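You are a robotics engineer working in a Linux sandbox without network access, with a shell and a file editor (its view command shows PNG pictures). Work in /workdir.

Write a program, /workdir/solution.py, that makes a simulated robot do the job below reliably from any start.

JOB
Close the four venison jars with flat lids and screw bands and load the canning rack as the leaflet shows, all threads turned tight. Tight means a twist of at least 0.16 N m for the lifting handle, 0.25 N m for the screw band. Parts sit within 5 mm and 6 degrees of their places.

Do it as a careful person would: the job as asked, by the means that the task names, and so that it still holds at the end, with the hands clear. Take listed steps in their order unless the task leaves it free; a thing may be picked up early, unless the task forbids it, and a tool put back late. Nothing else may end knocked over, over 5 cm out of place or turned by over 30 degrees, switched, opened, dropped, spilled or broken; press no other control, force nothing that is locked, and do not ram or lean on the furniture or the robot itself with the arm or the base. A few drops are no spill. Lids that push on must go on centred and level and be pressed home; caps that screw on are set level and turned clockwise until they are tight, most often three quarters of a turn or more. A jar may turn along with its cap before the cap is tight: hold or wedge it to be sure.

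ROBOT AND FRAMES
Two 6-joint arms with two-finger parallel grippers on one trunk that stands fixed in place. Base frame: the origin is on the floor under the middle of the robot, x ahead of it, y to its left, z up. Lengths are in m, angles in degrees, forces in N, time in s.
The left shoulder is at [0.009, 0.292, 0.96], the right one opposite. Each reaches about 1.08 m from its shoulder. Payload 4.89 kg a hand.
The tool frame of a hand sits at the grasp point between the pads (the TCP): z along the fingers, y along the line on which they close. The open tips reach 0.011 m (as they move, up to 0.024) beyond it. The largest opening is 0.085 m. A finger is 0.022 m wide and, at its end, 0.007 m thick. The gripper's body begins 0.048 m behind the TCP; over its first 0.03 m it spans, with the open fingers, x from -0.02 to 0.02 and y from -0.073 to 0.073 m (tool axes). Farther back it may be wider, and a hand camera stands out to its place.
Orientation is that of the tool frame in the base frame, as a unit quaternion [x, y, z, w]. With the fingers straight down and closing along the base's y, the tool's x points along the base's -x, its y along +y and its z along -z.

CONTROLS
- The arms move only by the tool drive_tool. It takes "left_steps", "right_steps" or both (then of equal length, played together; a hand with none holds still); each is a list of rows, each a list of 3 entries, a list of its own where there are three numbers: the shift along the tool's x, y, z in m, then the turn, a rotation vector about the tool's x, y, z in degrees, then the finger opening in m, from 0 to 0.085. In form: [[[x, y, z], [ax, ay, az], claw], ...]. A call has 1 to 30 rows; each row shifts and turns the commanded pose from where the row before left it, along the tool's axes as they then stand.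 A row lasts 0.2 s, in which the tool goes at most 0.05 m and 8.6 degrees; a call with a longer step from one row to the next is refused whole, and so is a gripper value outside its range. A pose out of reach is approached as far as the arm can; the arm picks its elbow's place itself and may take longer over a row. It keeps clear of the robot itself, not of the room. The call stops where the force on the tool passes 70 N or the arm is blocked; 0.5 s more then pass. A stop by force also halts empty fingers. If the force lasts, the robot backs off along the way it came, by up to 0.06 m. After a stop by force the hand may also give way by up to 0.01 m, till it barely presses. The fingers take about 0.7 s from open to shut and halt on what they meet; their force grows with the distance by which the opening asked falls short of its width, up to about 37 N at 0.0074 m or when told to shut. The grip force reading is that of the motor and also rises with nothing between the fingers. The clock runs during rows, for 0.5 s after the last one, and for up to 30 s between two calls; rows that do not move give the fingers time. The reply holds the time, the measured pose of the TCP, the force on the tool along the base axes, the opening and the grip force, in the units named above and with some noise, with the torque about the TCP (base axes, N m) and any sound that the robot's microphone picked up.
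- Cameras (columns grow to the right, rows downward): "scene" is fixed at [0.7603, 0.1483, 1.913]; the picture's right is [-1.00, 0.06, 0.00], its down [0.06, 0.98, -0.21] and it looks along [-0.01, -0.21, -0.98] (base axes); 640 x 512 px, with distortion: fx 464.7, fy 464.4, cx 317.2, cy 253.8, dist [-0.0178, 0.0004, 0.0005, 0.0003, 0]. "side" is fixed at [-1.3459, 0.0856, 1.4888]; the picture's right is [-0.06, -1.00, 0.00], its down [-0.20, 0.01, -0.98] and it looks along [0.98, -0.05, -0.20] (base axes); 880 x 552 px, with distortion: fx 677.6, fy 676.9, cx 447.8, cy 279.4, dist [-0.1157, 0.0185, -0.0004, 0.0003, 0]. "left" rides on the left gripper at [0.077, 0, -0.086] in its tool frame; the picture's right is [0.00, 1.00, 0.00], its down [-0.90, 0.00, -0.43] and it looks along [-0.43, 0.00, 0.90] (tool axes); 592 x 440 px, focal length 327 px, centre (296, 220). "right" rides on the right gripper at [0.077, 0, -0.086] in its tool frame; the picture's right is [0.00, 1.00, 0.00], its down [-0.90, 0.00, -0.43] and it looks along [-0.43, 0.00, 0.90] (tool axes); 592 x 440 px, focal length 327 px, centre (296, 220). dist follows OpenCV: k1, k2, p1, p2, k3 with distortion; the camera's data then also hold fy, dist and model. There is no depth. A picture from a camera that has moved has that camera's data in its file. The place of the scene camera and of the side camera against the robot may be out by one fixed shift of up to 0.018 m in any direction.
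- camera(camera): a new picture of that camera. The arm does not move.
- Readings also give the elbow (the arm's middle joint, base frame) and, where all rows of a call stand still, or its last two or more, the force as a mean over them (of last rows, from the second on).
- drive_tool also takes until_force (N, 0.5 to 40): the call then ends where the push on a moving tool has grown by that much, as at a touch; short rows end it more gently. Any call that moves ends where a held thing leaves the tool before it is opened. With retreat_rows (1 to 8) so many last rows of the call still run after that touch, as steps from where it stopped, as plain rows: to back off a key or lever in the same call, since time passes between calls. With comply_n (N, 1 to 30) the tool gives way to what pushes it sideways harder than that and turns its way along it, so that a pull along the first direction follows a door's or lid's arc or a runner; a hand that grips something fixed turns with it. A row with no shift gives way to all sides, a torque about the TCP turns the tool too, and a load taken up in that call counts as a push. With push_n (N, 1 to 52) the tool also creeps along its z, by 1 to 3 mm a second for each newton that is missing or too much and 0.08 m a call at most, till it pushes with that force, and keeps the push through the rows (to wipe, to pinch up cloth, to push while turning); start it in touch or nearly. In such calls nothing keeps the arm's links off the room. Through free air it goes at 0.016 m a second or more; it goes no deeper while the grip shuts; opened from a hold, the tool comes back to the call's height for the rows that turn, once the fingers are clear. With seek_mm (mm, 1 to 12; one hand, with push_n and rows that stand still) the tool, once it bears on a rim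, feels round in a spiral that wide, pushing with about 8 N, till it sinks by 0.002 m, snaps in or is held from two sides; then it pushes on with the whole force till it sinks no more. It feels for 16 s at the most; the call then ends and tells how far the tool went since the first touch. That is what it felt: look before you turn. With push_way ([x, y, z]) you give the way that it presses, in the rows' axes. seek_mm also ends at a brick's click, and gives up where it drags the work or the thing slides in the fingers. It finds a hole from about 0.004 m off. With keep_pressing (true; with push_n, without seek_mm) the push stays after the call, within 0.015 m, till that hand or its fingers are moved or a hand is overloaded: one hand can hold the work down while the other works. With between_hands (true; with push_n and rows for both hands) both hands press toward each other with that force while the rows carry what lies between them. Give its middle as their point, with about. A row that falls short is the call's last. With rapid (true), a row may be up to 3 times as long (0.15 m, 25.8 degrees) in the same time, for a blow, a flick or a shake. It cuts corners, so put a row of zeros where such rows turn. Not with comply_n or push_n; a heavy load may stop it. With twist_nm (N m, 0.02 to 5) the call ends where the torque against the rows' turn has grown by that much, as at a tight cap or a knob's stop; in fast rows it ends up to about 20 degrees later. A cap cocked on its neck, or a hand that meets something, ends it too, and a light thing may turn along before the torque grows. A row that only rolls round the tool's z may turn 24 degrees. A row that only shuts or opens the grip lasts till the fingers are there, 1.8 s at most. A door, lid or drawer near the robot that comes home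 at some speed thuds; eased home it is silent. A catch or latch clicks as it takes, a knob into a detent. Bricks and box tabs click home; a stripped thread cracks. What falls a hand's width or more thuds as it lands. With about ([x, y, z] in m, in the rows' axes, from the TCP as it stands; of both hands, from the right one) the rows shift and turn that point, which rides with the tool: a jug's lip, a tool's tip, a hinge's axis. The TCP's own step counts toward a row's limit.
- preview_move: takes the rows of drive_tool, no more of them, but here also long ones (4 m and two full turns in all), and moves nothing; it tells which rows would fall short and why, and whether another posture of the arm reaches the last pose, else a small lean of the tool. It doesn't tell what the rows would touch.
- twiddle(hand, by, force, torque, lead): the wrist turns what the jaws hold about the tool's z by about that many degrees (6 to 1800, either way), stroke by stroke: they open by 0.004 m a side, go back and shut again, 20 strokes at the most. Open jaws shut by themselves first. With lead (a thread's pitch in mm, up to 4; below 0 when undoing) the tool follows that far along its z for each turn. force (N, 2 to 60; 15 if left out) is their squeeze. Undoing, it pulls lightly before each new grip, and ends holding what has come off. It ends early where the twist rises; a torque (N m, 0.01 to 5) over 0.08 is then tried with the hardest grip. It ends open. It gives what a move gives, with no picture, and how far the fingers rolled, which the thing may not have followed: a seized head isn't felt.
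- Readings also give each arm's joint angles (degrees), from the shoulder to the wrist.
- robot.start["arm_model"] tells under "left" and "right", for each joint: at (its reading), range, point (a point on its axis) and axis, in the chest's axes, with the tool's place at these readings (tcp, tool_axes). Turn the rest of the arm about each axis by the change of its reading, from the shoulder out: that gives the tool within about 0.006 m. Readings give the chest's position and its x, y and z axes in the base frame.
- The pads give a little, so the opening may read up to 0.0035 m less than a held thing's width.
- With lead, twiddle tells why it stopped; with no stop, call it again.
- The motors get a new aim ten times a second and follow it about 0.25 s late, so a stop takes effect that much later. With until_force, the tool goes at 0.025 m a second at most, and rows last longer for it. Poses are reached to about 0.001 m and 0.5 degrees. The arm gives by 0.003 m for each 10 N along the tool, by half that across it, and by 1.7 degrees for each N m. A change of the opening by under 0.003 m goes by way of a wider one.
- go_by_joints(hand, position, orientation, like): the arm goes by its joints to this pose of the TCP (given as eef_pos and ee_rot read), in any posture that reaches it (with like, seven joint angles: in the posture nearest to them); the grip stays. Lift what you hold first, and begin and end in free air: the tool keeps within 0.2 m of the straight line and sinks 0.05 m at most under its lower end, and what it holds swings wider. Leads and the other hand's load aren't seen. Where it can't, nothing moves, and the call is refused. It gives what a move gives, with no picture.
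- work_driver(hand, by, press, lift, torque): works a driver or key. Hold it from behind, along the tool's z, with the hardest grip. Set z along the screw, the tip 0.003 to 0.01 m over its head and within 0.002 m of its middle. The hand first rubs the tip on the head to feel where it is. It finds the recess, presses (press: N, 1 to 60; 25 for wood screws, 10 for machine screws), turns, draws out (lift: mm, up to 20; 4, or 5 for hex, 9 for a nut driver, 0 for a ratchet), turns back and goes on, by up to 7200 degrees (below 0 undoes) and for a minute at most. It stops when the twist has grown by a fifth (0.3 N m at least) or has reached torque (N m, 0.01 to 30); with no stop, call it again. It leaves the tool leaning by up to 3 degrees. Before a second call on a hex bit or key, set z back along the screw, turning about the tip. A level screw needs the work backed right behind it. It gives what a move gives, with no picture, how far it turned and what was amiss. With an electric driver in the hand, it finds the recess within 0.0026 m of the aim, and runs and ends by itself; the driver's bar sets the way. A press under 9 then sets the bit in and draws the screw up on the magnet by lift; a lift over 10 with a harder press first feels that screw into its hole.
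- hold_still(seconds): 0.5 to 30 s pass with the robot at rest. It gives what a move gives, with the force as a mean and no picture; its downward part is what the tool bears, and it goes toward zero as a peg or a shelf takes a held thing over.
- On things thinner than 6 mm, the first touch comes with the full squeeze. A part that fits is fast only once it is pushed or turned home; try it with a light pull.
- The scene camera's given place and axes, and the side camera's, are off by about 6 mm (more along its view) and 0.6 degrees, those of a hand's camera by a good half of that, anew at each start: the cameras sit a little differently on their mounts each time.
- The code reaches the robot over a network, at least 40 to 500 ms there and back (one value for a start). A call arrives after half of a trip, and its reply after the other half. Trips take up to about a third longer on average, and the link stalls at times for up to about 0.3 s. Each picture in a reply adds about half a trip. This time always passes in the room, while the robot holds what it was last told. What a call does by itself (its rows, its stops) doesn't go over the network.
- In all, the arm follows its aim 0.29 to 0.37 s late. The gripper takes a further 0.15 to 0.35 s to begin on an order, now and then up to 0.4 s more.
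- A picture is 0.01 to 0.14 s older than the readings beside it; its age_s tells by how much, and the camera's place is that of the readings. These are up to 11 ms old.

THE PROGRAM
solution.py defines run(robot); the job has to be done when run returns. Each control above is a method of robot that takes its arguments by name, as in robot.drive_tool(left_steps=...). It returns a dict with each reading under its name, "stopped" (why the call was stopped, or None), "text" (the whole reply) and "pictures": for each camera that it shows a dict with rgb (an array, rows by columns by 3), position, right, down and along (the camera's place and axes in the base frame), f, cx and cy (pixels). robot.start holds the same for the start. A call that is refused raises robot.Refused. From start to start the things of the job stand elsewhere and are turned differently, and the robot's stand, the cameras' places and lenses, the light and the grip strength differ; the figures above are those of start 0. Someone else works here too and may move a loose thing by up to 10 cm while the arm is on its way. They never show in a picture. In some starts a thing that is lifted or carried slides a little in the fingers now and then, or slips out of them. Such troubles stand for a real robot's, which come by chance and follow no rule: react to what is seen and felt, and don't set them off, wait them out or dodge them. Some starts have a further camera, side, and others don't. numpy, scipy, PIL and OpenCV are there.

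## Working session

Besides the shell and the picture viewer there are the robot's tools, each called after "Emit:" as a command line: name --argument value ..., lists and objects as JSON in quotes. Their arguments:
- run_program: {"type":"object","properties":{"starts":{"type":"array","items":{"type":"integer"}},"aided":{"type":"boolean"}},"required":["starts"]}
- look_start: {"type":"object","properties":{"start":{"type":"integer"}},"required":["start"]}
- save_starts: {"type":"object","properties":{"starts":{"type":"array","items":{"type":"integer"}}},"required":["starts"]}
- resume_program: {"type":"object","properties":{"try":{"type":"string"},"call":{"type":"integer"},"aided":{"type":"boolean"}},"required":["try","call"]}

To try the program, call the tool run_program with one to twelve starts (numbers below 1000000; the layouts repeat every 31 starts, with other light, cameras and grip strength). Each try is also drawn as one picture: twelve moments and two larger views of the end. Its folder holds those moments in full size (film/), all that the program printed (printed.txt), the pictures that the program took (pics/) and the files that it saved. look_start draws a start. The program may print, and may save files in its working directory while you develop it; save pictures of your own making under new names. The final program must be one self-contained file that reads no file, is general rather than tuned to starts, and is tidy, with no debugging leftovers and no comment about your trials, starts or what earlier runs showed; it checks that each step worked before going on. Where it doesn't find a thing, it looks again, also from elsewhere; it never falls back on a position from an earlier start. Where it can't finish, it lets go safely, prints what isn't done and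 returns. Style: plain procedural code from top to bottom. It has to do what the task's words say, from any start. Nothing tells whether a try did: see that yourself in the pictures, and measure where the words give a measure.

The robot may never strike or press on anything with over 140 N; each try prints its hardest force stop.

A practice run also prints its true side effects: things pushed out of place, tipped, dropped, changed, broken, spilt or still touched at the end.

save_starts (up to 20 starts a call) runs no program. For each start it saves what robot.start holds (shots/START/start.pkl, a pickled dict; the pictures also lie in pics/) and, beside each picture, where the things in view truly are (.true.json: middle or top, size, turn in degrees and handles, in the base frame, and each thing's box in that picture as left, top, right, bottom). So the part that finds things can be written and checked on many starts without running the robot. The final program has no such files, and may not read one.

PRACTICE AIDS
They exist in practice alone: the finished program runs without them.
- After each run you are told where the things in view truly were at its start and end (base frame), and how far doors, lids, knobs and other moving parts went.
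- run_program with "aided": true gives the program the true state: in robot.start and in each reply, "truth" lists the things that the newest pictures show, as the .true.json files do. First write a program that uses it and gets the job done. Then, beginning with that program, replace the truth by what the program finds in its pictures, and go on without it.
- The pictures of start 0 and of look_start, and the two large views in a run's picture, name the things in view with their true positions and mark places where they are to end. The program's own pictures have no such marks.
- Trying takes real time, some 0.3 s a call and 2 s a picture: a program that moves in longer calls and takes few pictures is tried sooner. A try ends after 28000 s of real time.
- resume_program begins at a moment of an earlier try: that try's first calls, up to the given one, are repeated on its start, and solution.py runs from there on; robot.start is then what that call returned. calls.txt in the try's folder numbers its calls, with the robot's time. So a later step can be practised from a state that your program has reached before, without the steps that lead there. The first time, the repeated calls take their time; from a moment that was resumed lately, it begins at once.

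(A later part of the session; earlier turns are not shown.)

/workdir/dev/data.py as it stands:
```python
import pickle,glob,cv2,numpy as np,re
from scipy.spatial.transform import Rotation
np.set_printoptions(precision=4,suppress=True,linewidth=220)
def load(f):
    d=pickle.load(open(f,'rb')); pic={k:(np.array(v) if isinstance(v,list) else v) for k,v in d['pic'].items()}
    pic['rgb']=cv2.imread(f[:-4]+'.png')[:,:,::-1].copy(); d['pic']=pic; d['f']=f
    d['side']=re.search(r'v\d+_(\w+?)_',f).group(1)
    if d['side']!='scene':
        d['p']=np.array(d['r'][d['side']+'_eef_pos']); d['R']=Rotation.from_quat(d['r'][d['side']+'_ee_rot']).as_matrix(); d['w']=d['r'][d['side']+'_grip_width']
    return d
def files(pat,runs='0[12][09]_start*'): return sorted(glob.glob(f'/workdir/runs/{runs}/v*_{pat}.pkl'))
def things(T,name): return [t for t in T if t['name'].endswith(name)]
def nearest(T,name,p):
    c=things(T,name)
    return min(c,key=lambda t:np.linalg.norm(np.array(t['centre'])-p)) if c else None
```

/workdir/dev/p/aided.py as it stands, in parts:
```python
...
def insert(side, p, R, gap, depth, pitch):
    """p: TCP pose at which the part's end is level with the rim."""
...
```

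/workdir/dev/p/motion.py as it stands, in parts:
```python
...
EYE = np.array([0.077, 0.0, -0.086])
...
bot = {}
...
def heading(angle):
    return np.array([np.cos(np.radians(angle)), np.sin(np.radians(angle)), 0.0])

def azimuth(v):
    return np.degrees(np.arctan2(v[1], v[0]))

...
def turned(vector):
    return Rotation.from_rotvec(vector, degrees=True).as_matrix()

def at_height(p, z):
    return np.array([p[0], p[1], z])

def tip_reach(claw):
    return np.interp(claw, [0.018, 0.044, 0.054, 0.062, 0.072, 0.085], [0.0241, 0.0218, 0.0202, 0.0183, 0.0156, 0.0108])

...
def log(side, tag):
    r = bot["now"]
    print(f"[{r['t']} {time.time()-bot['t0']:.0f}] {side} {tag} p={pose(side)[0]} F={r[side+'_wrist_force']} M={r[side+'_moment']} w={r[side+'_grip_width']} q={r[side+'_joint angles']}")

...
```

View /workdir/dev/a.png

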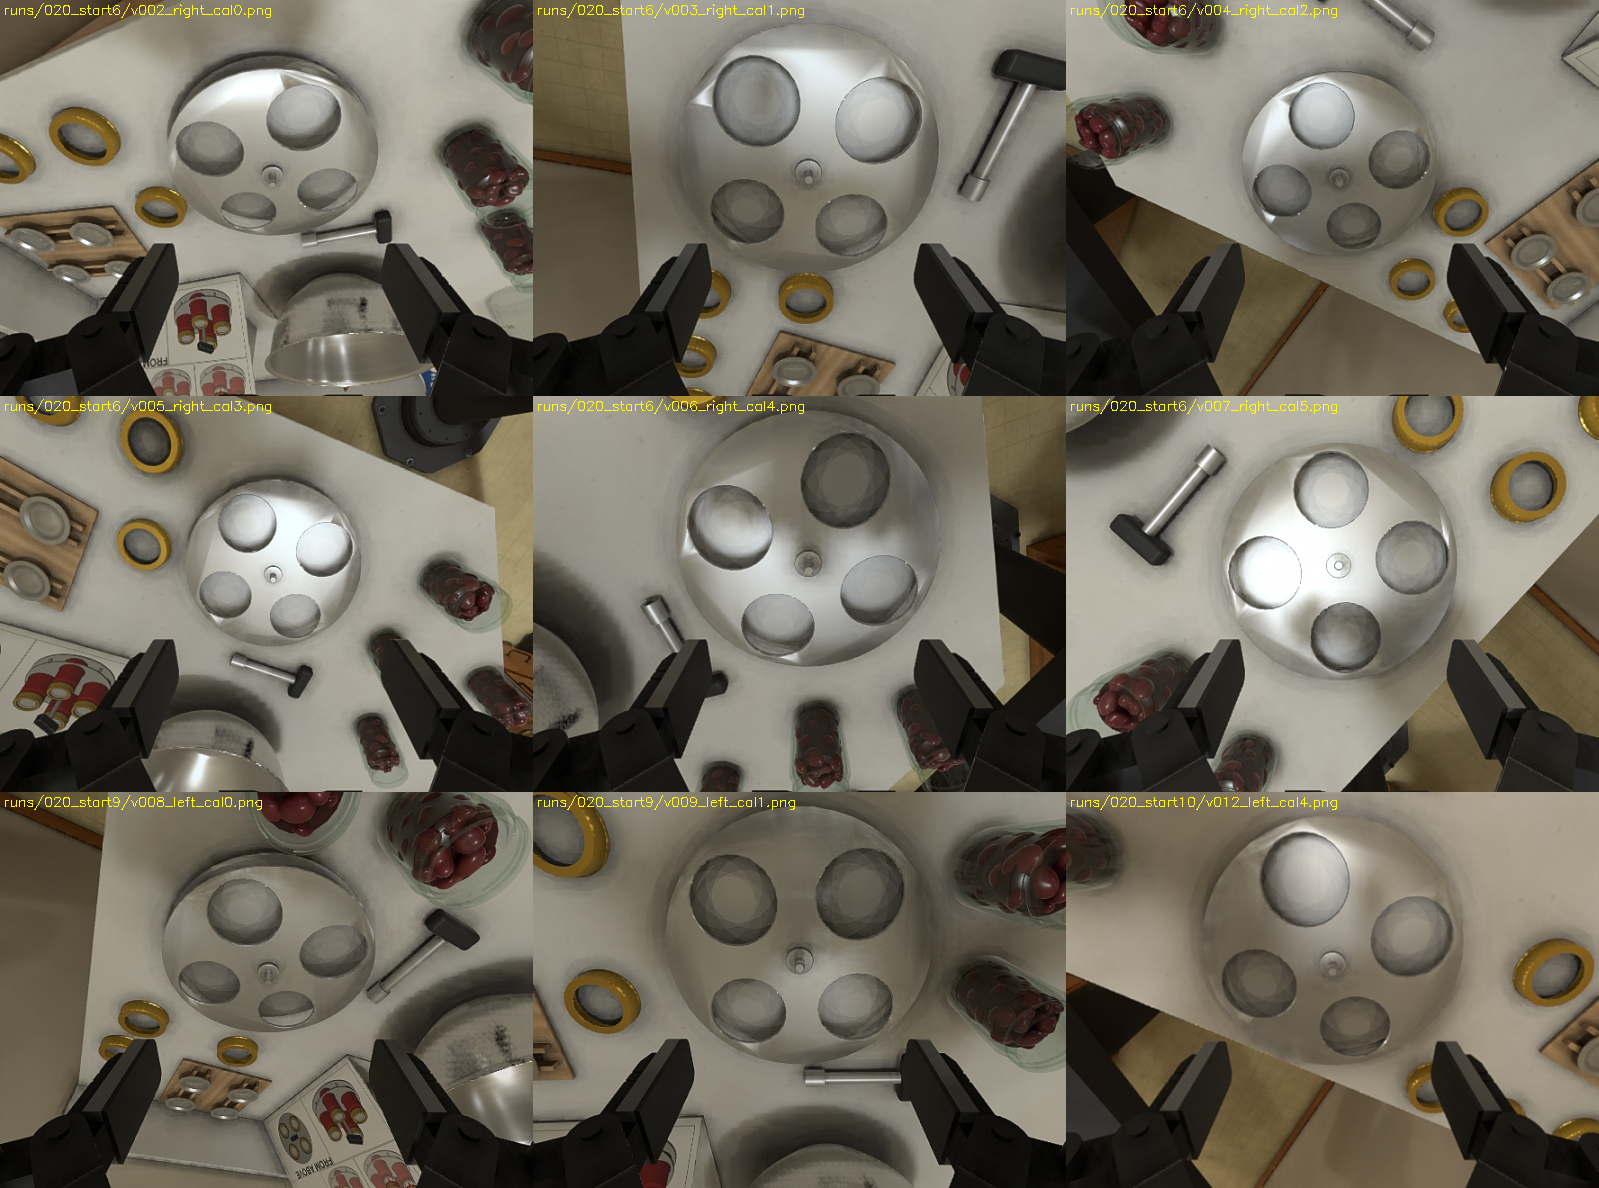

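```bash
cd /workdir; mkdir -p dev/q; cat > dev/q/v1.py <<'E'
import numpy as np, cv2
from scipy.spatial.transform import Rotation
import sys; sys.path.insert(0,'/workdir/dev'); sys.path.insert(0,'/workdir/dev/p')
from motion import *

def finger_boxes(claw):
    gap, tip = claw / 2, tip_reach(claw)
    return [(0.011, gap, gap + 0.007, tip - 0.040, tip), (0.011, gap, gap + 0.014, tip - 0.050, tip - 0.007),
            (0.020, gap - 0.005, gap + 0.034, -0.070, tip - 0.039), (0.020, 0.0, 0.073, -0.080, -0.046)]

def prepare(picture, camera, p=None, R=None, claw=None):
    view = {"camera": camera, "rgb": np.asarray(picture["rgb"], np.float32), "eye": np.array(picture["position"]),
            "axes": np.array([picture["right"], picture["down"], picture["along"]]).T,
            "f": np.array([picture["f"], picture.get("fy", picture["f"])]), "middle": np.array([picture["cx"], picture["cy"]]),
            "barrel": picture["dist"][0] if "dist" in picture else 0.0}
    view["light"] = cv2.GaussianBlur(np.log(view["rgb"] + 25), (0, 0), 0.6)
    hidden = np.zeros(view["rgb"].shape[:2], np.uint8)
    if camera != "scene":
        view = remount(view, bot["mount"][camera])
        for x, y0, y1, z0, z1 in finger_boxes(claw):
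            for sign in (1, -1):
                corners = np.array([[a, sign * b, c] for a in (-x, x) for b in (y0, y1) for c in (z0, z1)])
                cv2.fillConvexPoly(hidden, cv2.convexHull(project(view, p + corners @ R.T).astype(np.int32)), 1)
    view["free"] = 1.0 - cv2.dilate(hidden, np.ones((7, 7), np.uint8)).astype(np.float32)
    return view

def remount(view, mount):
    return {**view, "eye": view["eye"] + view["axes"] @ mount[:3], "axes": view["axes"] @ turned(mount[3:])}

def project(view, points):
    local = (points - view["eye"]) @ view["axes"]
    flat = local[..., :2] / np.maximum(local[..., 2:], 1e-3)
    return view["middle"] + view["f"] * flat * (1 + view["barrel"] * np.minimum((flat ** 2).sum(-1, keepdims=True), 2))

def sample(image, pixels):
    pixels = np.clip(pixels, -9, 9999).astype(np.float32)
    return cv2.remap(image, pixels[..., 0], pixels[..., 1], cv2.INTER_LINEAR)

def strokes(points):
    return np.stack([points[:-1], points[1:]], 1)

def ring(centre, radius, count=48, R=np.eye(3)):
    angle = (np.arange(count)[:, None] + [-0.05, 0.05]) * 2 * np.pi / count
    return centre + radius * np.stack([np.cos(angle), np.sin(angle), 0 * angle], -1) @ R.T

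def find_edges(view, outline, width):
    middle, along = outline.mean(1), outline[:, 1] - outline[:, 0]
    along = along / np.maximum(np.linalg.norm(along, axis=1, keepdims=True), 1e-9)
    normal = along[:, ::-1] * [1, -1]
    offset = np.arange(-2.5 * width - 2, 2.5 * width + 2.1, 0.5)
    pixels = middle[:, None] + offset[:, None] * normal[:, None]
    light = sum(sample(view["light"], pixels + k * along[:, None]) for k in (-2, -1, 0, 1, 2)) / 5
    free = sample(view["free"], pixels) > 0.99
    step = np.linalg.norm(light[:, 2:] - light[:, :-2], axis=2) * (free[:, 2:] & free[:, :-2])
    left, here, right = step[:, :-2], step[:, 1:-1], step[:, 2:]
    place = offset[2:-2] + 0.25 * (right - left) / np.maximum(2 * here - left - right, 1e-6)
    peak = (here >= left) & (here > right) & (left > 0) & (right > 0)
    pull = peak * here ** 2 / (here ** 2 + (0.5 * step.max(1, keepdims=True)) ** 2 + 0.025 ** 2) * np.exp(-0.5 * (place * peak / width) ** 2)
    best = np.arange(len(pull)), pull.argmax(1)
    seen = sample(view["free"], middle[:, None])[:, 0] > 0.99
    return middle + (place * peak)[best][:, None] * normal, normal, pull[best] * seen, seen

def fit(outline, start, leeway, views, widths=(4, 3, 2, 1.5, 1, 1)):
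    start, leeway = np.array(start, float), np.array(leeway, float)
    u = np.zeros(len(start))
    for width in widths:
        edges = [find_edges(view, outline(start + u * leeway, view), width) for view in views]
        def misses(u):
            return np.concatenate([((outline(start + u * leeway, view).mean(1) - at) * normal).sum(1) for view, (at, normal, _, _) in zip(views, edges)])
        miss = misses(u)
        slope = np.stack([(misses(u + 0.01 * e) - miss) / 0.01 for e in np.eye(len(u))], 1)
        pull, change = np.concatenate([e[2] for e in edges]), np.zeros(len(u))
        for _ in range(5):
            weight = pull / (1 + ((miss + slope @ change) / (0.5 * width)) ** 2)
            change = -np.linalg.solve(slope.T @ (slope * weight[:, None]) + 2 * np.eye(len(u)), slope.T @ (miss * weight) + 2 * u)
        u = u + change
    seen = np.concatenate([e[3] for e in edges])
    return start + u * leeway, pull.sum() / max(seen.sum(), 0.4 * len(seen))

def plan_view(view, centre, half, grain):
    steps = np.arange(-half, half + grain / 2, grain)
    grid = centre + np.stack(np.meshgrid(steps, steps, [0.0], indexing="ij"), -1)[:, :, 0]
    pixels = project(view, grid)
    return grid, pixels, cv2.erode((sample(view["free"], pixels) > 0.99).astype(np.float32), np.ones((5, 5)))

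def seek(view, shapes, centre, half, grain, count=1):
    """Best places for flat outlines in the level plane through centre: (score, place, index of the shape)."""
    size = int(max(np.abs(s[..., :2]).max() for s in shapes) / grain) + 2
    grid, pixels, free = plan_view(view, centre, half + size * grain, grain)
    blur = max(0.6 * grain * view["f"][0] / np.linalg.norm(centre - view["eye"]), 0.3)
    light = sample(cv2.GaussianBlur(view["light"], (0, 0), blur), pixels)
    gx, gy = cv2.Sobel(light, -1, 0, 1) / 8, cv2.Sobel(light, -1, 1, 0) / 8
    power = (gx ** 2 + gy ** 2).sum(2) + 0.015 ** 2
    fields = [cv2.GaussianBlur(f * free / power, (0, 0), 0.7) for f in ((gx ** 2 - gy ** 2).sum(2), (2 * gx * gy).sum(2))] + [free]
    scores = []
    for shape in shapes:
        cell = tuple(np.round(shape.mean(1)[:, :2] / grain).astype(int).T + size)
        angle = 2 * np.radians(azimuth((shape[:, 1] - shape[:, 0]).T))
        sums = []
        for field, value in zip(fields, (-np.cos(angle), -np.sin(angle), 1.0)):
            stencil = np.zeros((2 * size + 1,) * 2, np.float32)
            np.add.at(stencil, cell, value)
            sums.append(cv2.matchTemplate(field, stencil, cv2.TM_CCORR))
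        scores.append((sums[0] + sums[1]) / np.maximum(sums[2], 0.7 * len(shape)))
    score, index, grid = np.max(scores, 0), np.argmax(scores, 0), grid[size:-size, size:-size]
    found = []
    for _ in range(count):
        cell = np.unravel_index(score.argmax(), score.shape)
        found.append((float(score[cell]), grid[cell], int(index[cell])))
        score[np.linalg.norm(grid - grid[cell], axis=2) < size * grain] = -1
    return found

def rack_outline(x):
    centre = np.array(x[:3])
    return np.concatenate([ring(centre, 0.104, 96)] + [ring(centre + 0.065 * heading(x[3] + 90 * k), 0.032) for k in range(4)])

def draw(view, outlines, scale=1):
    im = cv2.resize(view["rgb"][:, :, ::-1].astype(np.uint8), None, fx=scale, fy=scale, interpolation=cv2.INTER_CUBIC)
    m = cv2.resize(view["free"], None, fx=scale, fy=scale) < 0.5
    im[m] = im[m] // 2 + [40, 0, 0]
    for o in outlines:
        for u, v in o.mean(1): cv2.circle(im, (int((u + .5) * scale), int((v + .5) * scale)), 1, (0, 255, 0), -1)
    return im
from data import load, files, things, nearest
def getview(f):
    d = load(f) if isinstance(f, str) else f
    v = prepare(d["pic"], d["side"], d.get("p"), d.get("R"), d.get("w")); v["d"] = d
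    return v
bot["mount"] = {"left": np.zeros(6), "right": np.zeros(6)}
E
cat > dev/q/t1.py <<'E'
from v1 import *
import time,pickle
runs=['019_start2']+[f'020_start{s}' for s in range(3,11)]
out={}
for run in runs:
    v=getview(files('first',run)[0]); t=things(v['d']['truth'],'rack')[0]; c=at_height(t['centre'],0.942)
    yaws=np.arange(-45,45,5); t0=time.time()
    f=seek(v,[rack_outline([0,0,0,a]) for a in yaws],np.array([0.62,0.05,0.942]),0.35,0.003,2)
    print(run,'scene',round(f[0][0],2),round(f[1][0],2),(f[0][1]-c)*1000,yaws[f[0][2]],t['yaw']+45,round(time.time()-t0,2))
    for side in('left','right'):
        views=[getview(g) for g in files(side+'_cal?',run)]
        f1=seek(views[0],[rack_outline([0,0,0,a]) for a in yaws],f[0][1],0.06,0.002)[0]
        x0=np.r_[f1[1],yaws[f1[2]],np.zeros(6)]
        o=lambda x,v: project(remount(v,x[4:]),rack_outline(x))
        t0=time.time()
        x,q=fit(o,x0,[.01,.01,.01,5,.005,.005,.005,.5,.5,.5],views,(6,5,4,3,2,1.5,1,1))
        qs=[round(fit(o,x,[1e-6]*10,[v],(1,))[1],2) for v in views]
        print('   ',side,round(f1[0],2),'err',((x[:3]-c)*1000).round(1),round(x[3]-t['yaw']-45,1),'mount',(x[4:7]*1000).round(1),x[7:].round(2),round(q,2),*qs,round(time.time()-t0,1))
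        out[run,side]=x
pickle.dump(out,open('/workdir/dev/q/cal.pkl','wb'))
cv2.imwrite('/workdir/dev/a.png',np.vstack([np.hstack([draw(v,[o(x,v)],2)[:700,200:1000] for v in views[k:k+2]]) for k in (0,2)]))
E
cd dev/q; python t1.py
```

```text
019_start2 scene 0.57 0.51 [ 3. 13.  0.] 5 3.0 0.12
    left 0.74 err [-1.8 -0.9  1. ] -0.4 mount [1.1 1.7 1.8] [0.   0.17 0.08] 0.7 0.7 0.7 0.72 0.73 0.63 0.7 0.6
    right 0.71 err [-0.1 -0.9  2.8] -0.5 mount [-2.  -2.5 -0.4] [-0.16 -0.2  -0.24] 0.68 0.7 0.67 0.66 0.7 0.68 0.68 0.2
020_start3 scene 0.64 0.51 [ 1. -2.  0.] 0 0.0 0.09
    left 0.81 err [1.2 0.7 1.1] -0.4 mount [1.7 0.1 1.1] [-0.18  0.18 -0.11] 0.68 0.7 0.68 0.7 0.71 0.62 0.71 0.3
    right 0.73 err [-0.4  0.2  2.8] -0.8 mount [ 2.9 -2.1  2.1] [ 0.12  0.13 -0.1 ] 0.7 0.7 0.67 0.69 0.73 0.69 0.71 0.5
020_start4 scene 0.64 0.57 [-1.  0.  0.] 0 2.0 0.09
    left 0.78 err [-1.4 -1.2  0.7] -0.4 mount [ 1.1 -3.  -1.8] [-0.14 -0.06 -0.11] 0.69 0.69 0.7 0.67 0.71 0.67 0.69 0.3
    right 0.75 err [ 0.1 -0.3  2.7] -0.5 mount [ 0.1 -1.8 -0.8] [ 0.05 -0.01  0.14] 0.67 0.67 0.64 0.67 0.68 0.67 0.69 0.2
020_start5 scene 0.53 0.52 [-3.  1.  0.] 0 1.0 0.09
    left 0.64 err [ 1.2 -0.1  1.1] -0.2 mount [-1.2 -0.6 10.2] [0.1  0.2  0.01] 0.68 0.69 0.64 0.71 0.71 0.62 0.69 0.3
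    right 0.75 err [0.6 1.4 3.1] -0.5 mount [ 0.  -0.2  3.7] [-0.06 -0.15  0.02] 0.69 0.71 0.67 0.67 0.72 0.67 0.7 0.3
020_start6 scene 0.71 0.5 [17. 22.  0.] 0 2.0 0.09
    left 0.8 err [ 2.1 -0.8  1. ] -0.6 mount [-0.6 -1.  -1.1] [-0.    0.22  0.14] 0.67 0.66 0.68 0.67 0.68 0.61 0.69 0.4
    right 0.75 err [0.5 0.3 3.9] -0.7 mount [-4.9  1.8 -1.6] [ 0.02 -0.28  0.11] 0.68 0.68 0.64 0.68 0.72 0.67 0.71 0.3
020_start7 scene 0.67 0.55 [ 5. 22.  0.] 5 4.0 0.09
    left 0.77 err [ 1.9 -0.5  0.7] -0.7 mount [-1.6  1.8  0.9] [ 0.07  0.05 -0.06] 0.66 0.66 0.67 0.66 0.67 0.6 0.69 0.3
    right 0.71 err [0.4 0.6 3.8] -0.8 mount [-0.1  1.7  4.7] [-0.05  0.34  0.08] 0.69 0.71 0.66 0.64 0.72 0.68 0.7 0.3
020_start8 scene 0.62 0.49 [-4.  8.  0.] 5 4.0 0.12
    left 0.74 err [2.1 0.7 0.6] 0.4 mount [3.9 0.4 7. ] [0.12 0.16 0.06] 0.69 0.69 0.69 0.7 0.73 0.63 0.69 0.3
    right 0.79 err [0.3 0.2 3.6] 0.4 mount [-2.  -1.1 -4.2] [ 0.02 -0.15 -0.06] 0.68 0.7 0.64 0.66 0.72 0.69 0.69 0.3
020_start9 scene 0.57 0.5 [ 2. -8.  0.] 0 0.0 0.09
    left 0.82 err [-1.3 -0.4  1. ] -0.2 mount [0.6 0.7 2.7] [ 0.09 -0.03 -0.03] 0.68 0.69 0.67 0.67 0.72 0.61 0.68 0.4
    right 0.68 err [-0.2  0.3  2.6] 0.2 mount [-2.  -3.   3.4] [ 0.17 -0.01 -0.23] 0.67 0.68 0.65 0.64 0.71 0.68 0.66 0.2
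020_start10 scene 0.71 0.49 [ 9. -8.  0.] 0 1.0 0.09
    left 0.81 err [2.1 0.4 1.2] -0.2 mount [ 0.6 -0.7 -2.6] [ 0.01 -0.05  0.05] 0.68 0.7 0.71 0.7 0.68 0.61 0.69 0.4
    right 0.77 err [0.8 0.8 2.9] -0.2 mount [ 0.2 -0.5  0.2] [ 0.16 -0.2  -0.15] 0.67 0.69 0.65 0.62 0.7 0.68 0.69 0.4
```

View /workdir/dev/a.png

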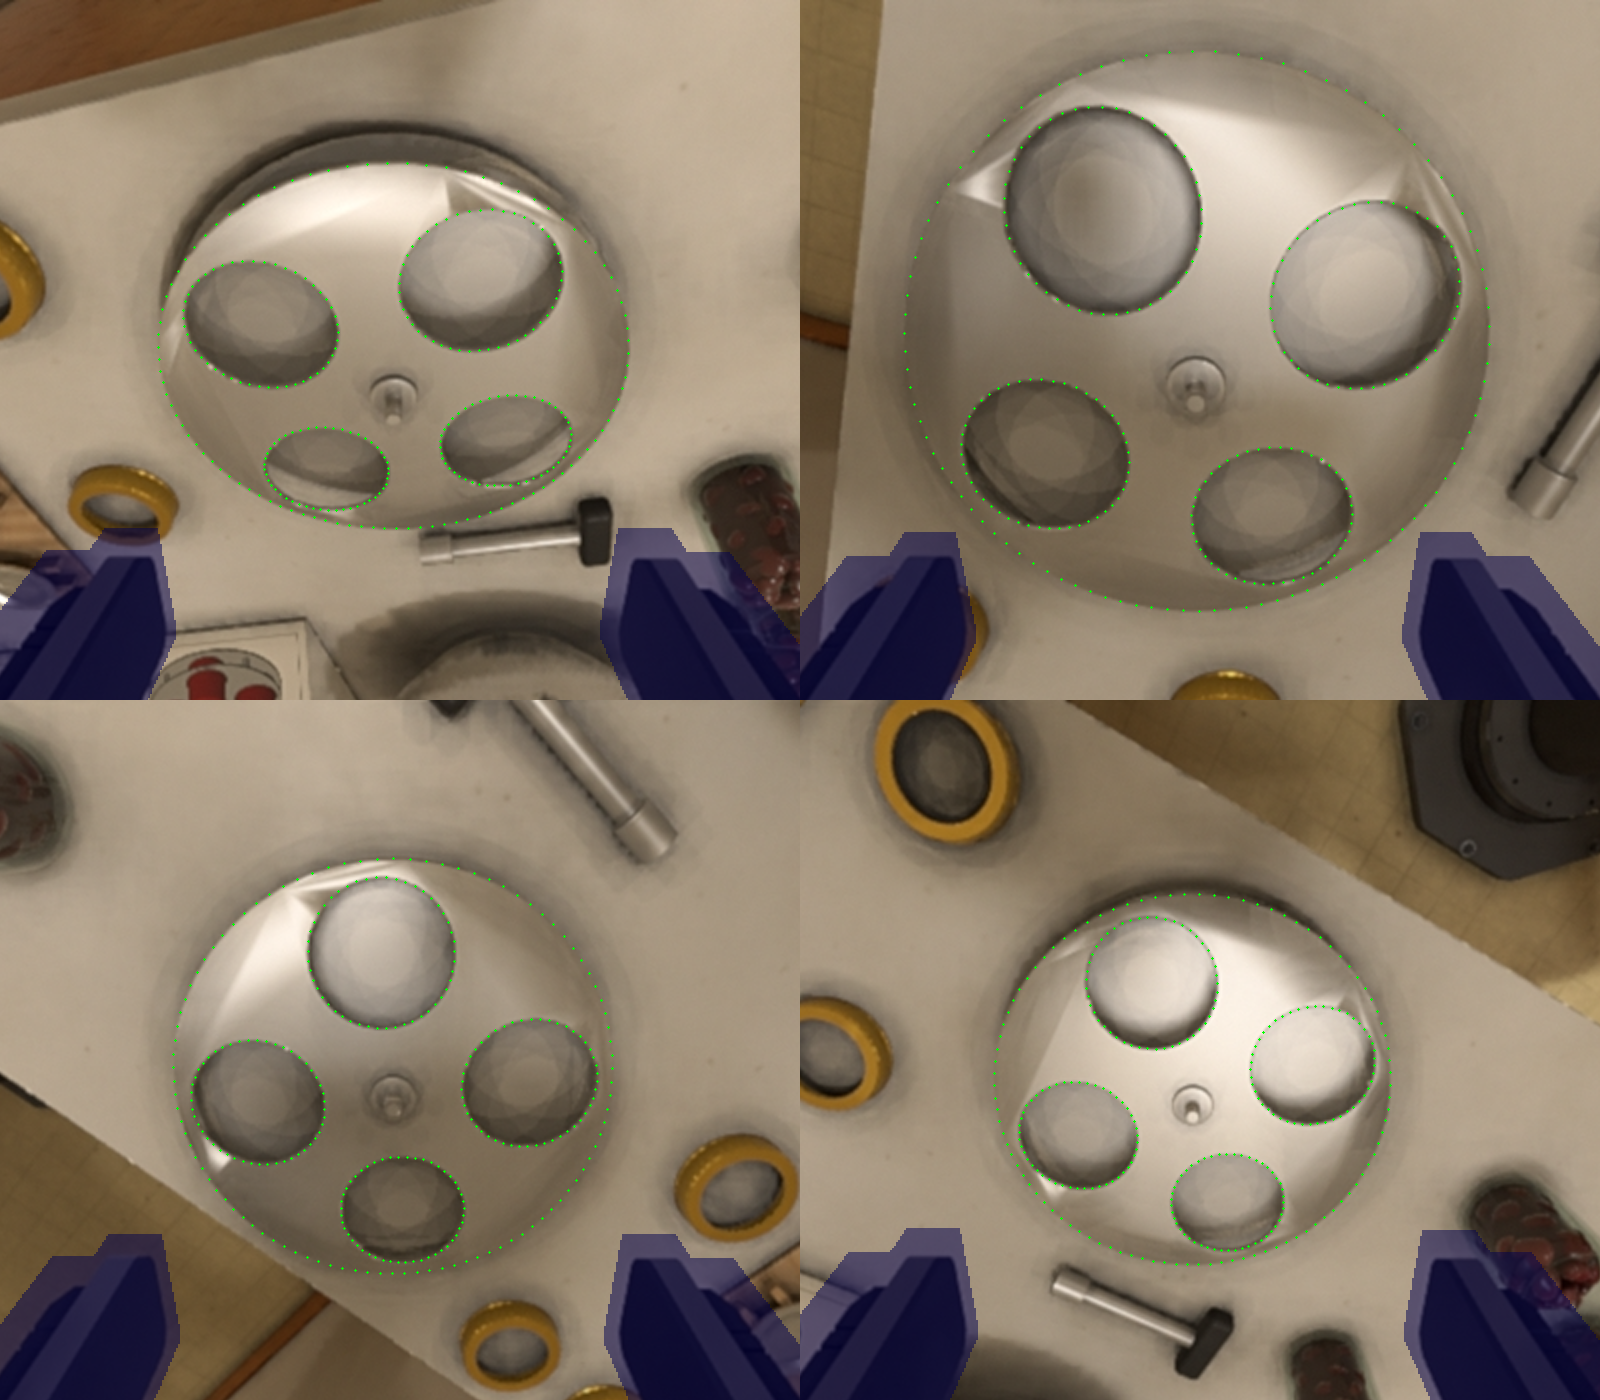

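```bash
cd /workdir/dev/q; cat > t2.py <<'E'
from v1 import *
import time,pickle
runs=['019_start2']+[f'020_start{s}' for s in range(3,11)]
cal=pickle.load(open('cal.pkl','rb'))
for run in runs:
    for side,pats in (('left',[('jar','hole_c'),('handle','handlestud')]),('right',[('lid','lidclose'),('band','bandclose')])):
        o=[]
        for name,tag in pats:
            for f in files(tag,run):
                d=pickle.load(open(f,'rb')); r=d['r']; p=np.array(r[side+'_eef_pos']); R=Rotation.from_quat(r[side+'_ee_rot']).as_matrix()
                t=nearest(d['truth'],name,p)
                if t and r[side+'_grip_width']>0.04: o.append(round(((t['centre']-p)@R[:,1])*1000,1))
        views=[getview(g) for g in files(side+'_cal?',run)]; x=cal[run,side]
        t=things(views[0]['d']['truth'],'rack')[0]; c=at_height(t['centre'],0.942)
        per=[]
        for v in views:
            y,q=fit(lambda y,v: project(remount(v,x[4:]),rack_outline(y)),x[:4],[.01,.01,.01,5],[v],(1.5,1,1)); per.append(((y-x[:4])[:3]*1000).round(1))
        def o2(x,v):
            centre=x[:3]
            return project({**remount(v,x[4:10]),'f':v['f']*(1+x[10]),'barrel':x[14]},np.concatenate([ring(centre, 0.104+x[11], 96)] + [ring(centre + (0.065+x[13]) * heading(x[3] + 90 * k), 0.032+x[12]) for k in range(4)]))
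        y,q=fit(o2,np.r_[x,0,0,0,0,0],[.01,.01,.01,5,.005,.005,.005,.5,.5,.5,.02,.002,.002,.002,.02],views,(2,1.5,1,1))
        print(run,side,'y in hand',*o,'| rms per view',np.std(per,0).round(2),'| free: err',((y[:3]-c)*1000).round(1),'f%',round(y[10]*100,2),(y[11:14]*1000).round(2),y[14].round(3),'mz',round(y[6]*1000,1))
E
python t2.py
```

```text
019_start2 left y in hand -0.4 0.0 0.3 -0.2 0.4 | rms per view [0.09 0.13 0.07] | free: err [-1.8 -0.9  1.1] f% -0.19 [ 0.25  0.03 -0.01] -0.013 mz 2.2
019_start2 right y in hand 0.5 -0.2 0.3 -0.1 0.1 -0.0 -0.4 0.6 | rms per view [0.13 0.09 0.16] | free: err [-0.1 -1.   2.8] f% 0.4 [-0.43 -0.02 -0.21] -0.005 mz -0.2
020_start3 left y in hand 0.1 -0.3 -0.4 0.2 | rms per view [0.11 0.1  0.09] | free: err [1.1 0.8 1.3] f% 0.06 [ 0.05 -0.2  -0.1 ] -0.016 mz 1.6
020_start3 right y in hand -0.6 0.5 0.1 -0.5 -0.2 0.4 -0.5 -0.2 | rms per view [0.09 0.14 0.18] | free: err [-0.4  0.1  2.9] f% 0.38 [-0.27  0.09 -0.16] -0.001 mz 1.7
020_start4 left y in hand 0.1 -0.0 0.0 | rms per view [0.07 0.13 0.21] | free: err [-1.4 -1.2  0.5] f% 0.38 [-0.53 -0.27 -0.44] -0.001 mz -1.2
020_start4 right y in hand -0.8 0.5 0.1 0.3 0.5 0.1 -0.4 -0.7 | rms per view [0.13 0.13 0.12] | free: err [ 0.1 -0.3  2.7] f% 0.49 [-0.46 -0.14 -0.26] -0.007 mz -0.6
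020_start5 left y in hand 0.3 -0.1 -0.1 -0.4 -0.1 | rms per view [0.13 0.21 0.21] | free: err [ 1.2 -0.   1.3] f% 0.53 [-0.4  -0.42 -0.38] -0.025 mz 11.1
020_start5 right y in hand 0.3 0.1 0.4 -0.1 -0.2 0.1 -0.3 0.2 | rms per view [0.09 0.13 0.32] | free: err [0.5 1.3 3.2] f% 0.45 [-0.37  0.05 -0.23] -0.0 mz 3.4
020_start6 left y in hand 0.1 0.3 0.3 -0.2 | rms per view [0.07 0.15 0.25] | free: err [ 2.1 -0.8  1.1] f% -0.17 [ 0.28 -0.08  0.02] -0.015 mz -0.7
020_start6 right y in hand 0.2 -0.2 -0.2 -0.3 0.0 0.6 -0.4 0.2 | rms per view [0.09 0.13 0.35] | free: err [0.5 0.2 4. ] f% -0.14 [0.31 0.33 0.27] -0.008 mz -1.9
020_start7 left y in hand -0.5 0.3 0.1 | rms per view [0.17 0.08 0.25] | free: err [ 1.8 -0.5  0.9] f% 0.14 [-0.11 -0.36 -0.19] -0.012 mz 1.5
020_start7 right y in hand 0.3 0.2 0.5 -0.1 0.4 -0.3 0.1 -0.0 | rms per view [0.05 0.11 0.32] | free: err [0.4 0.6 3.7] f% 0.41 [-0.    0.09 -0.03] 0.002 mz 3.7
020_start8 left y in hand -0.4 -0.4 0.6 -0.6 -0.6 | rms per view [0.08 0.15 0.19] | free: err [2.2 0.7 0.6] f% 0.06 [-0.28 -0.21 -0.41] -0.012 mz 8.3
020_start8 right y in hand -0.3 -0.1 -0.4 0.4 -0.6 0.4 0.6 -0.3 | rms per view [0.12 0.17 0.23] | free: err [0.3 0.2 3.7] f% 0.18 [0.03 0.11 0.02] -0.012 mz -4.4
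020_start9 left y in hand 0.6 -0.1 0.2 0.2 0.1 | rms per view [0.2  0.11 0.19] | free: err [-1.4 -0.4  1.2] f% -0.25 [ 0.11  0.03 -0.18] -0.006 mz 3.3
020_start9 right y in hand 0.2 0.3 0.2 0.4 0.2 0.0 0.7 0.2 | rms per view [0.08 0.11 0.26] | free: err [-0.2  0.3  2.6] f% -0.04 [-0.36 -0.05 -0.19] -0.002 mz 4.5
020_start10 left y in hand -0.6 0.1 -0.3 0.3 -0.1 | rms per view [0.05 0.15 0.26] | free: err [2.  0.5 1.4] f% 0.29 [-0.17 -0.29 -0.2 ] -0.013 mz -2.3
020_start10 right y in hand -0.7 0.5 -0.1 0.2 0.2 -0.2 0.7 0.2 | rms per view [0.14 0.18 0.37] | free: err [0.8 0.9 2.9] f% 0.27 [-0.03 -0.06 -0.06] -0.007 mz -0.1
```

```bash
cd /workdir/dev/q; cat > t3.py <<'E'
from v1 import *
for run in ('020_start6','020_start9'):
  for side in('left','right'):
    for f in files(side+'_cal?',run)+files(side+'_*held',run)[:2]:
        d=load(f); pic=d['pic']; A=np.array([pic['right'],pic['down'],pic['along']])
        print(run,side,f[-14:-4],((pic['position']-d['p'])@d['R']*1000).round(1),(A@d['R'])[2].round(4),(A@d['R'])[0].round(4),pic['age_s'],d['p'])
E
python t3.py
```

```text
020_start6 left _left_cal0 [ 75.6   0.1 -84.9] [-0.4305  0.0023  0.9026] [ 0.0014  1.     -0.0018] 0.025 [0.5895 0.0587 1.1109]
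020_start6 left _left_cal1 [ 76.1  -1.4 -84.6] [-0.4323 -0.0008  0.9017] [-0.0008  1.      0.0005] 0.046 [0.6757 0.0193 1.0852]
020_start6 left _left_cal2 [ 77.8  -1.  -84.9] [-0.4302 -0.0026  0.9027] [-0.0009  1.      0.0025] 0.04 [ 0.6913 -0.0134  1.154 ]
020_start6 left _left_cal3 [ 75.8   1.2 -84.6] [-0.4304  0.0002  0.9027] [-0.0001  0.9999 -0.0003] 0.035 [0.6551 0.0701 1.181 ]
020_start6 left _left_cal4 [ 77.1   1.2 -85.2] [-0.4301  0.0016  0.9028] [-0.0001  1.     -0.0017] 0.029 [0.6819 0.0267 1.082 ]
020_start6 left _left_cal5 [ 77.5   0.5 -84.3] [-0.4281 -0.0004  0.9037] [0.0008 1.     0.0008] 0.037 [0.6381 0.0185 1.0951]
020_start6 left ft_jarheld [ 75.3  -0.1 -84.6] [-0.4314  0.0005  0.9023] [-0.0013  1.     -0.0012] 0.025 [0.5802 0.2011 1.1023]
020_start6 left ft_jarheld [ 75.    0.  -84.6] [-0.4305  0.0003  0.9025] [-0.0004  1.     -0.0005] 0.024 [0.4909 0.1308 1.1013]
020_start6 right right_cal0 [ 76.6   0.5 -86.9] [-0.4328  0.0002  0.9015] [0.0008 0.9999 0.0001] 0.045 [ 0.5953 -0.0174  1.1163]
020_start6 right right_cal1 [ 77.3   0.3 -86.9] [-0.4313 -0.0003  0.9022] [0.0006 1.     0.0005] 0.052 [0.6726 0.0256 1.0816]
020_start6 right right_cal2 [ 77.4  -0.2 -87. ] [-0.4297  0.0009  0.9029] [ 0.0005  1.     -0.0008] 0.046 [0.6884 0.0609 1.1519]
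020_start6 right right_cal3 [ 76.2  -0.  -86.7] [-0.4319 -0.0001  0.9019] [0.0015 1.     0.0008] 0.041 [ 0.6577 -0.0249  1.1835]
020_start6 right right_cal4 [ 76.5   0.1 -87.2] [-0.431  -0.0026  0.9023] [-0.0002  1.      0.0029] 0.049 [0.6815 0.021  1.08  ]
020_start6 right right_cal5 [ 77.   -0.5 -86.8] [-0.4282 -0.0007  0.9037] [-0.0008  1.      0.0004] 0.043 [0.6368 0.0241 1.0961]
020_start6 right ht_lidheld [ 77.   -0.6 -86.5] [-0.4293  0.0001  0.9032] [0.0011 1.     0.0004] 0.032 [ 0.9027 -0.0855  1.0866]
020_start6 right ht_lidheld [ 77.5  -0.1 -86.6] [-0.4309 -0.0002  0.9024] [-0.0004  1.      0.0001] 0.037 [ 0.9267 -0.1448  1.0749]
020_start9 left _left_cal0 [ 77.8  -1.1 -85.6] [-0.4292 -0.0003  0.9032] [0.0017 1.     0.0013] 0.023 [0.5296 0.1266 1.113 ]
020_start9 left _left_cal1 [ 77.9  -0.3 -85.1] [-0.4307  0.0015  0.9024] [ 0.0002  1.     -0.0016] 0.04 [0.6192 0.0952 1.0812]
020_start9 left _left_cal2 [ 77.1   1.4 -85.1] [-0.4316 -0.0014  0.9021] [-0.0016  1.      0.0008] 0.025 [0.6365 0.0611 1.1545]
020_start9 left _left_cal3 [ 76.3  -1.1 -85.1] [-0.4298  0.0011  0.9029] [ 0.0006  1.     -0.0008] 0.035 [0.5945 0.1429 1.1818]
020_start9 left _left_cal4 [ 75.8  -0.5 -85.3] [-0.4301 -0.0001  0.9028] [-0.0008  1.     -0.0003] 0.033 [0.6242 0.1035 1.0818]
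020_start9 left _left_cal5 [ 75.8   0.9 -85.4] [-0.4308 -0.0016  0.9023] [-0.0012  1.      0.0011] 0.03 [0.5811 0.0892 1.0951]
020_start9 left ft_jarheld [ 77.4  -0.9 -85. ] [-0.4285  0.0018  0.9035] [-0.0002  1.     -0.0021] 0.045 [0.4746 0.1636 1.0991]
020_start9 left ft_jarheld [ 77.3  -1.2 -85.1] [-0.4289  0.0001  0.9033] [-0.0014  1.     -0.0008] 0.026 [0.5354 0.2445 1.0998]
020_start9 right right_cal0 [ 76.4  -0.2 -86.5] [-0.4311  0.0002  0.9023] [-0.0007  1.     -0.0007] 0.031 [0.5413 0.0458 1.1132]
020_start9 right right_cal1 [ 76.2  -0.  -86.7] [-0.429   0.0006  0.9033] [ 0.0003  1.     -0.0005] 0.038 [0.6163 0.101  1.082 ]
020_start9 right right_cal2 [ 77.    0.2 -86.6] [-0.4301 -0.0011  0.9028] [0.0004 1.     0.0012] 0.047 [0.6273 0.1365 1.1552]
020_start9 right right_cal3 [ 76.7  -0.5 -86.6] [-0.4297 -0.0005  0.903 ] [-0.0019  1.     -0.0003] 0.033 [0.6068 0.0489 1.1807]
020_start9 right right_cal4 [ 77.2  -0.1 -87. ] [-0.431  -0.0008  0.9023] [-0.0006  1.      0.0006] 0.041 [0.6245 0.093  1.0812]
020_start9 right right_cal5 [ 77.4   0.4 -86.4] [-0.4313 -0.0023  0.9022] [-0.001   1.      0.0021] 0.031 [0.5809 0.0969 1.0966]
020_start9 right ht_lidheld [ 77.3   0.  -86.7] [-0.432  -0.0007  0.9019] [-0.001   1.0001  0.0004] 0.033 [ 0.8367 -0.0249  1.0886]
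020_start9 right ht_lidheld [ 77.2   0.  -86.3] [-0.4316 -0.0003  0.9021] [0.0002 1.     0.0005] 0.024 [ 0.8962 -0.0924  1.0886]
```

```bash
cd /workdir/dev/q; python - <<'E'
s=open('v1.py').read()
s=s.replace('''        view = remount(view, bot["mount"][camera])
''','''        R = view["axes"] @ LENS.T
        view["eye"] = p + R @ EYE
        view["tool"] = p, R
        view = remount(view, bot["mount"][camera])
''').replace('def finger_boxes','LENS = np.array([[0, 1, 0], [-0.9026, 0, -0.4305], [-0.4305, 0, 0.9026]]).T\ndef finger_boxes')
open('v1.py','w').write(s)
E
python t1.py | grep -v scene | cut -c1-90; python t2.py | sed 's/y in hand.*| free//' | awk '{print}' | head -18
```

```text
    left 0.74 err [-0.3 -0.4  2.3] -0.6 mount [1.5 2.7 1.9] [0.16 0.08 0.19] 0.7 0.69 0.7 
    right 0.73 err [-0.3 -0.4  2. ] -0.6 mount [-1.7 -1.4 -0.4] [ 0.02 -0.25 -0.15] 0.68 0
    left 0.8 err [-0.  -0.1  2.8] -0.6 mount [2.5 0.9 0.7] [-0.09  0.01  0.06] 0.68 0.7 0.
    right 0.75 err [0.1 0.  2.1] -0.8 mount [ 2.4 -2.1  2.1] [ 0.06  0.2  -0.05] 0.69 0.69
    left 0.78 err [-0.4 -0.   2.4] -0.5 mount [ 1.3 -3.3 -2.3] [-0.26 -0.08 -0.03] 0.68 0.
    right 0.77 err [-0.4 -0.   2.1] -0.4 mount [-0.1 -1.5 -0.8] [0.05 0.03 0.12] 0.67 0.67
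    left 0.61 err [0.3 0.7 2.2] -0.3 mount [-0.9  0.3 10.3] [0.25 0.17 0.13] 0.69 0.7 0.67
    right 0.76 err [0.2 0.6 2.4] -0.6 mount [ 0.5 -0.1  3.7] [-0.07 -0.2   0.12] 0.69 0.71
    left 0.8 err [ 0.6 -0.4  1.8] -0.4 mount [-1.2 -0.9 -0.7] [ 0.01  0.35 -0.01] 0.67 0.6
    right 0.75 err [ 0.5 -0.2  2.7] -0.8 mount [-4.7  1.4 -1.3] [-0.05 -0.32  0.2 ] 0.68 0
    left 0.77 err [ 0.3 -0.   1.4] -0.7 mount [-2.   1.8  1.3] [ 0.06  0.1  -0.05] 0.66 0.
    right 0.73 err [0.3 0.2 2.2] -0.8 mount [0.  1.2 5.4] [-0.13  0.29  0.13] 0.69 0.71 0.
    left 0.69 err [ 0.7 -0.2  1.9] 0.5 mount [3.3 0.8 7.1] [ 0.16  0.29 -0.08] 0.68 0.69 0
    right 0.81 err [ 0.6 -0.1  2.3] 0.6 mount [-2.7 -0.3 -3.6] [ 0.17  0.04 -0.17] 0.69 0.
    left 0.82 err [-0.6  0.4  2.2] -0.1 mount [0.3 0.9 2.5] [ 0.07  0.03 -0.11] 0.68 0.7 0
    right 0.69 err [-0.5  0.4  2. ] 0.0 mount [-1.5 -2.5  3.3] [ 0.23 -0.13 -0.14] 0.67 0.
    left 0.81 err [0.8 0.3 2.2] -0.2 mount [ 1.1 -0.7 -2.7] [-0.05 -0.12  0.08] 0.67 0.7 0
    right 0.78 err [0.7 0.2 2.5] -0.1 mount [-0.2 -0.3  0.1] [ 0.17 -0.12 -0.21] 0.67 0.7 
019_start2 left : err [-0.3 -0.4  2.3] f% -0.36 [0.26 0.01 0.02] -0.008 mz 2.6
019_start2 right : err [-0.3 -0.4  2. ] f% 0.1 [-0.22  0.06 -0.04] 0.003 mz -0.4
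020_start3 left : err [-0.1 -0.   2.8] f% 0.16 [-0.36 -0.32 -0.31] -0.01 mz 1.8
020_start3 right : err [ 0.1 -0.1  2.3] f% 0.29 [-0.32  0.07 -0.22] -0.007 mz 2.3
020_start4 left : err [-0.4  0.   2.4] f% 0.28 [-0.01 -0.11 -0.12] -0.009 mz -2.5
020_start4 right : err [-0.4 -0.   2.1] f% 0.39 [-0.22 -0.05 -0.13] -0.008 mz -1.0
020_start5 left : err [0.2 0.8 2.1] f% 1.35 [-1.38 -0.74 -0.94] -0.013 mz 11.3
020_start5 right : err [0.2 0.6 2.4] f% 0.58 [-0.48 -0.01 -0.32] -0.003 mz 3.5
020_start6 left : err [ 0.6 -0.4  1.8] f% -0.07 [ 0.25 -0.03 -0.01] -0.011 mz -0.6
020_start6 right : err [ 0.5 -0.3  2.8] f% 0.12 [-0.01  0.21  0.06] -0.009 mz -1.4
020_start7 left : err [0.3 0.  1.6] f% 0.28 [-0.05 -0.32 -0.18] -0.01 mz 1.2
020_start7 right : err [0.4 0.1 2.2] f% 0.41 [-0.28  0.05 -0.19] -0.002 mz 5.2
020_start8 left : err [ 0.7 -0.2  1.8] f% 0.17 [-0.05 -0.12 -0.25] -0.009 mz 7.4
020_start8 right : err [ 0.6 -0.2  2.4] f% -0.03 [-0.08  0.1  -0.01] -0.004 mz -3.3
020_start9 left : err [-0.6  0.4  2.2] f% -0.37 [ 0.31  0.08 -0.05] -0.006 mz 3.0
020_start9 right : err [-0.5  0.4  1.9] f% 0.1 [-0.29 -0.   -0.12] -0.002 mz 3.8
020_start10 left : err [0.7 0.3 2.5] f% 0.21 [-0.26 -0.32 -0.24] -0.015 mz -1.9
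020_start10 right : err [0.7 0.2 2.4] f% 0.43 [-0.64 -0.23 -0.39] -0.004 mz 0.8
```

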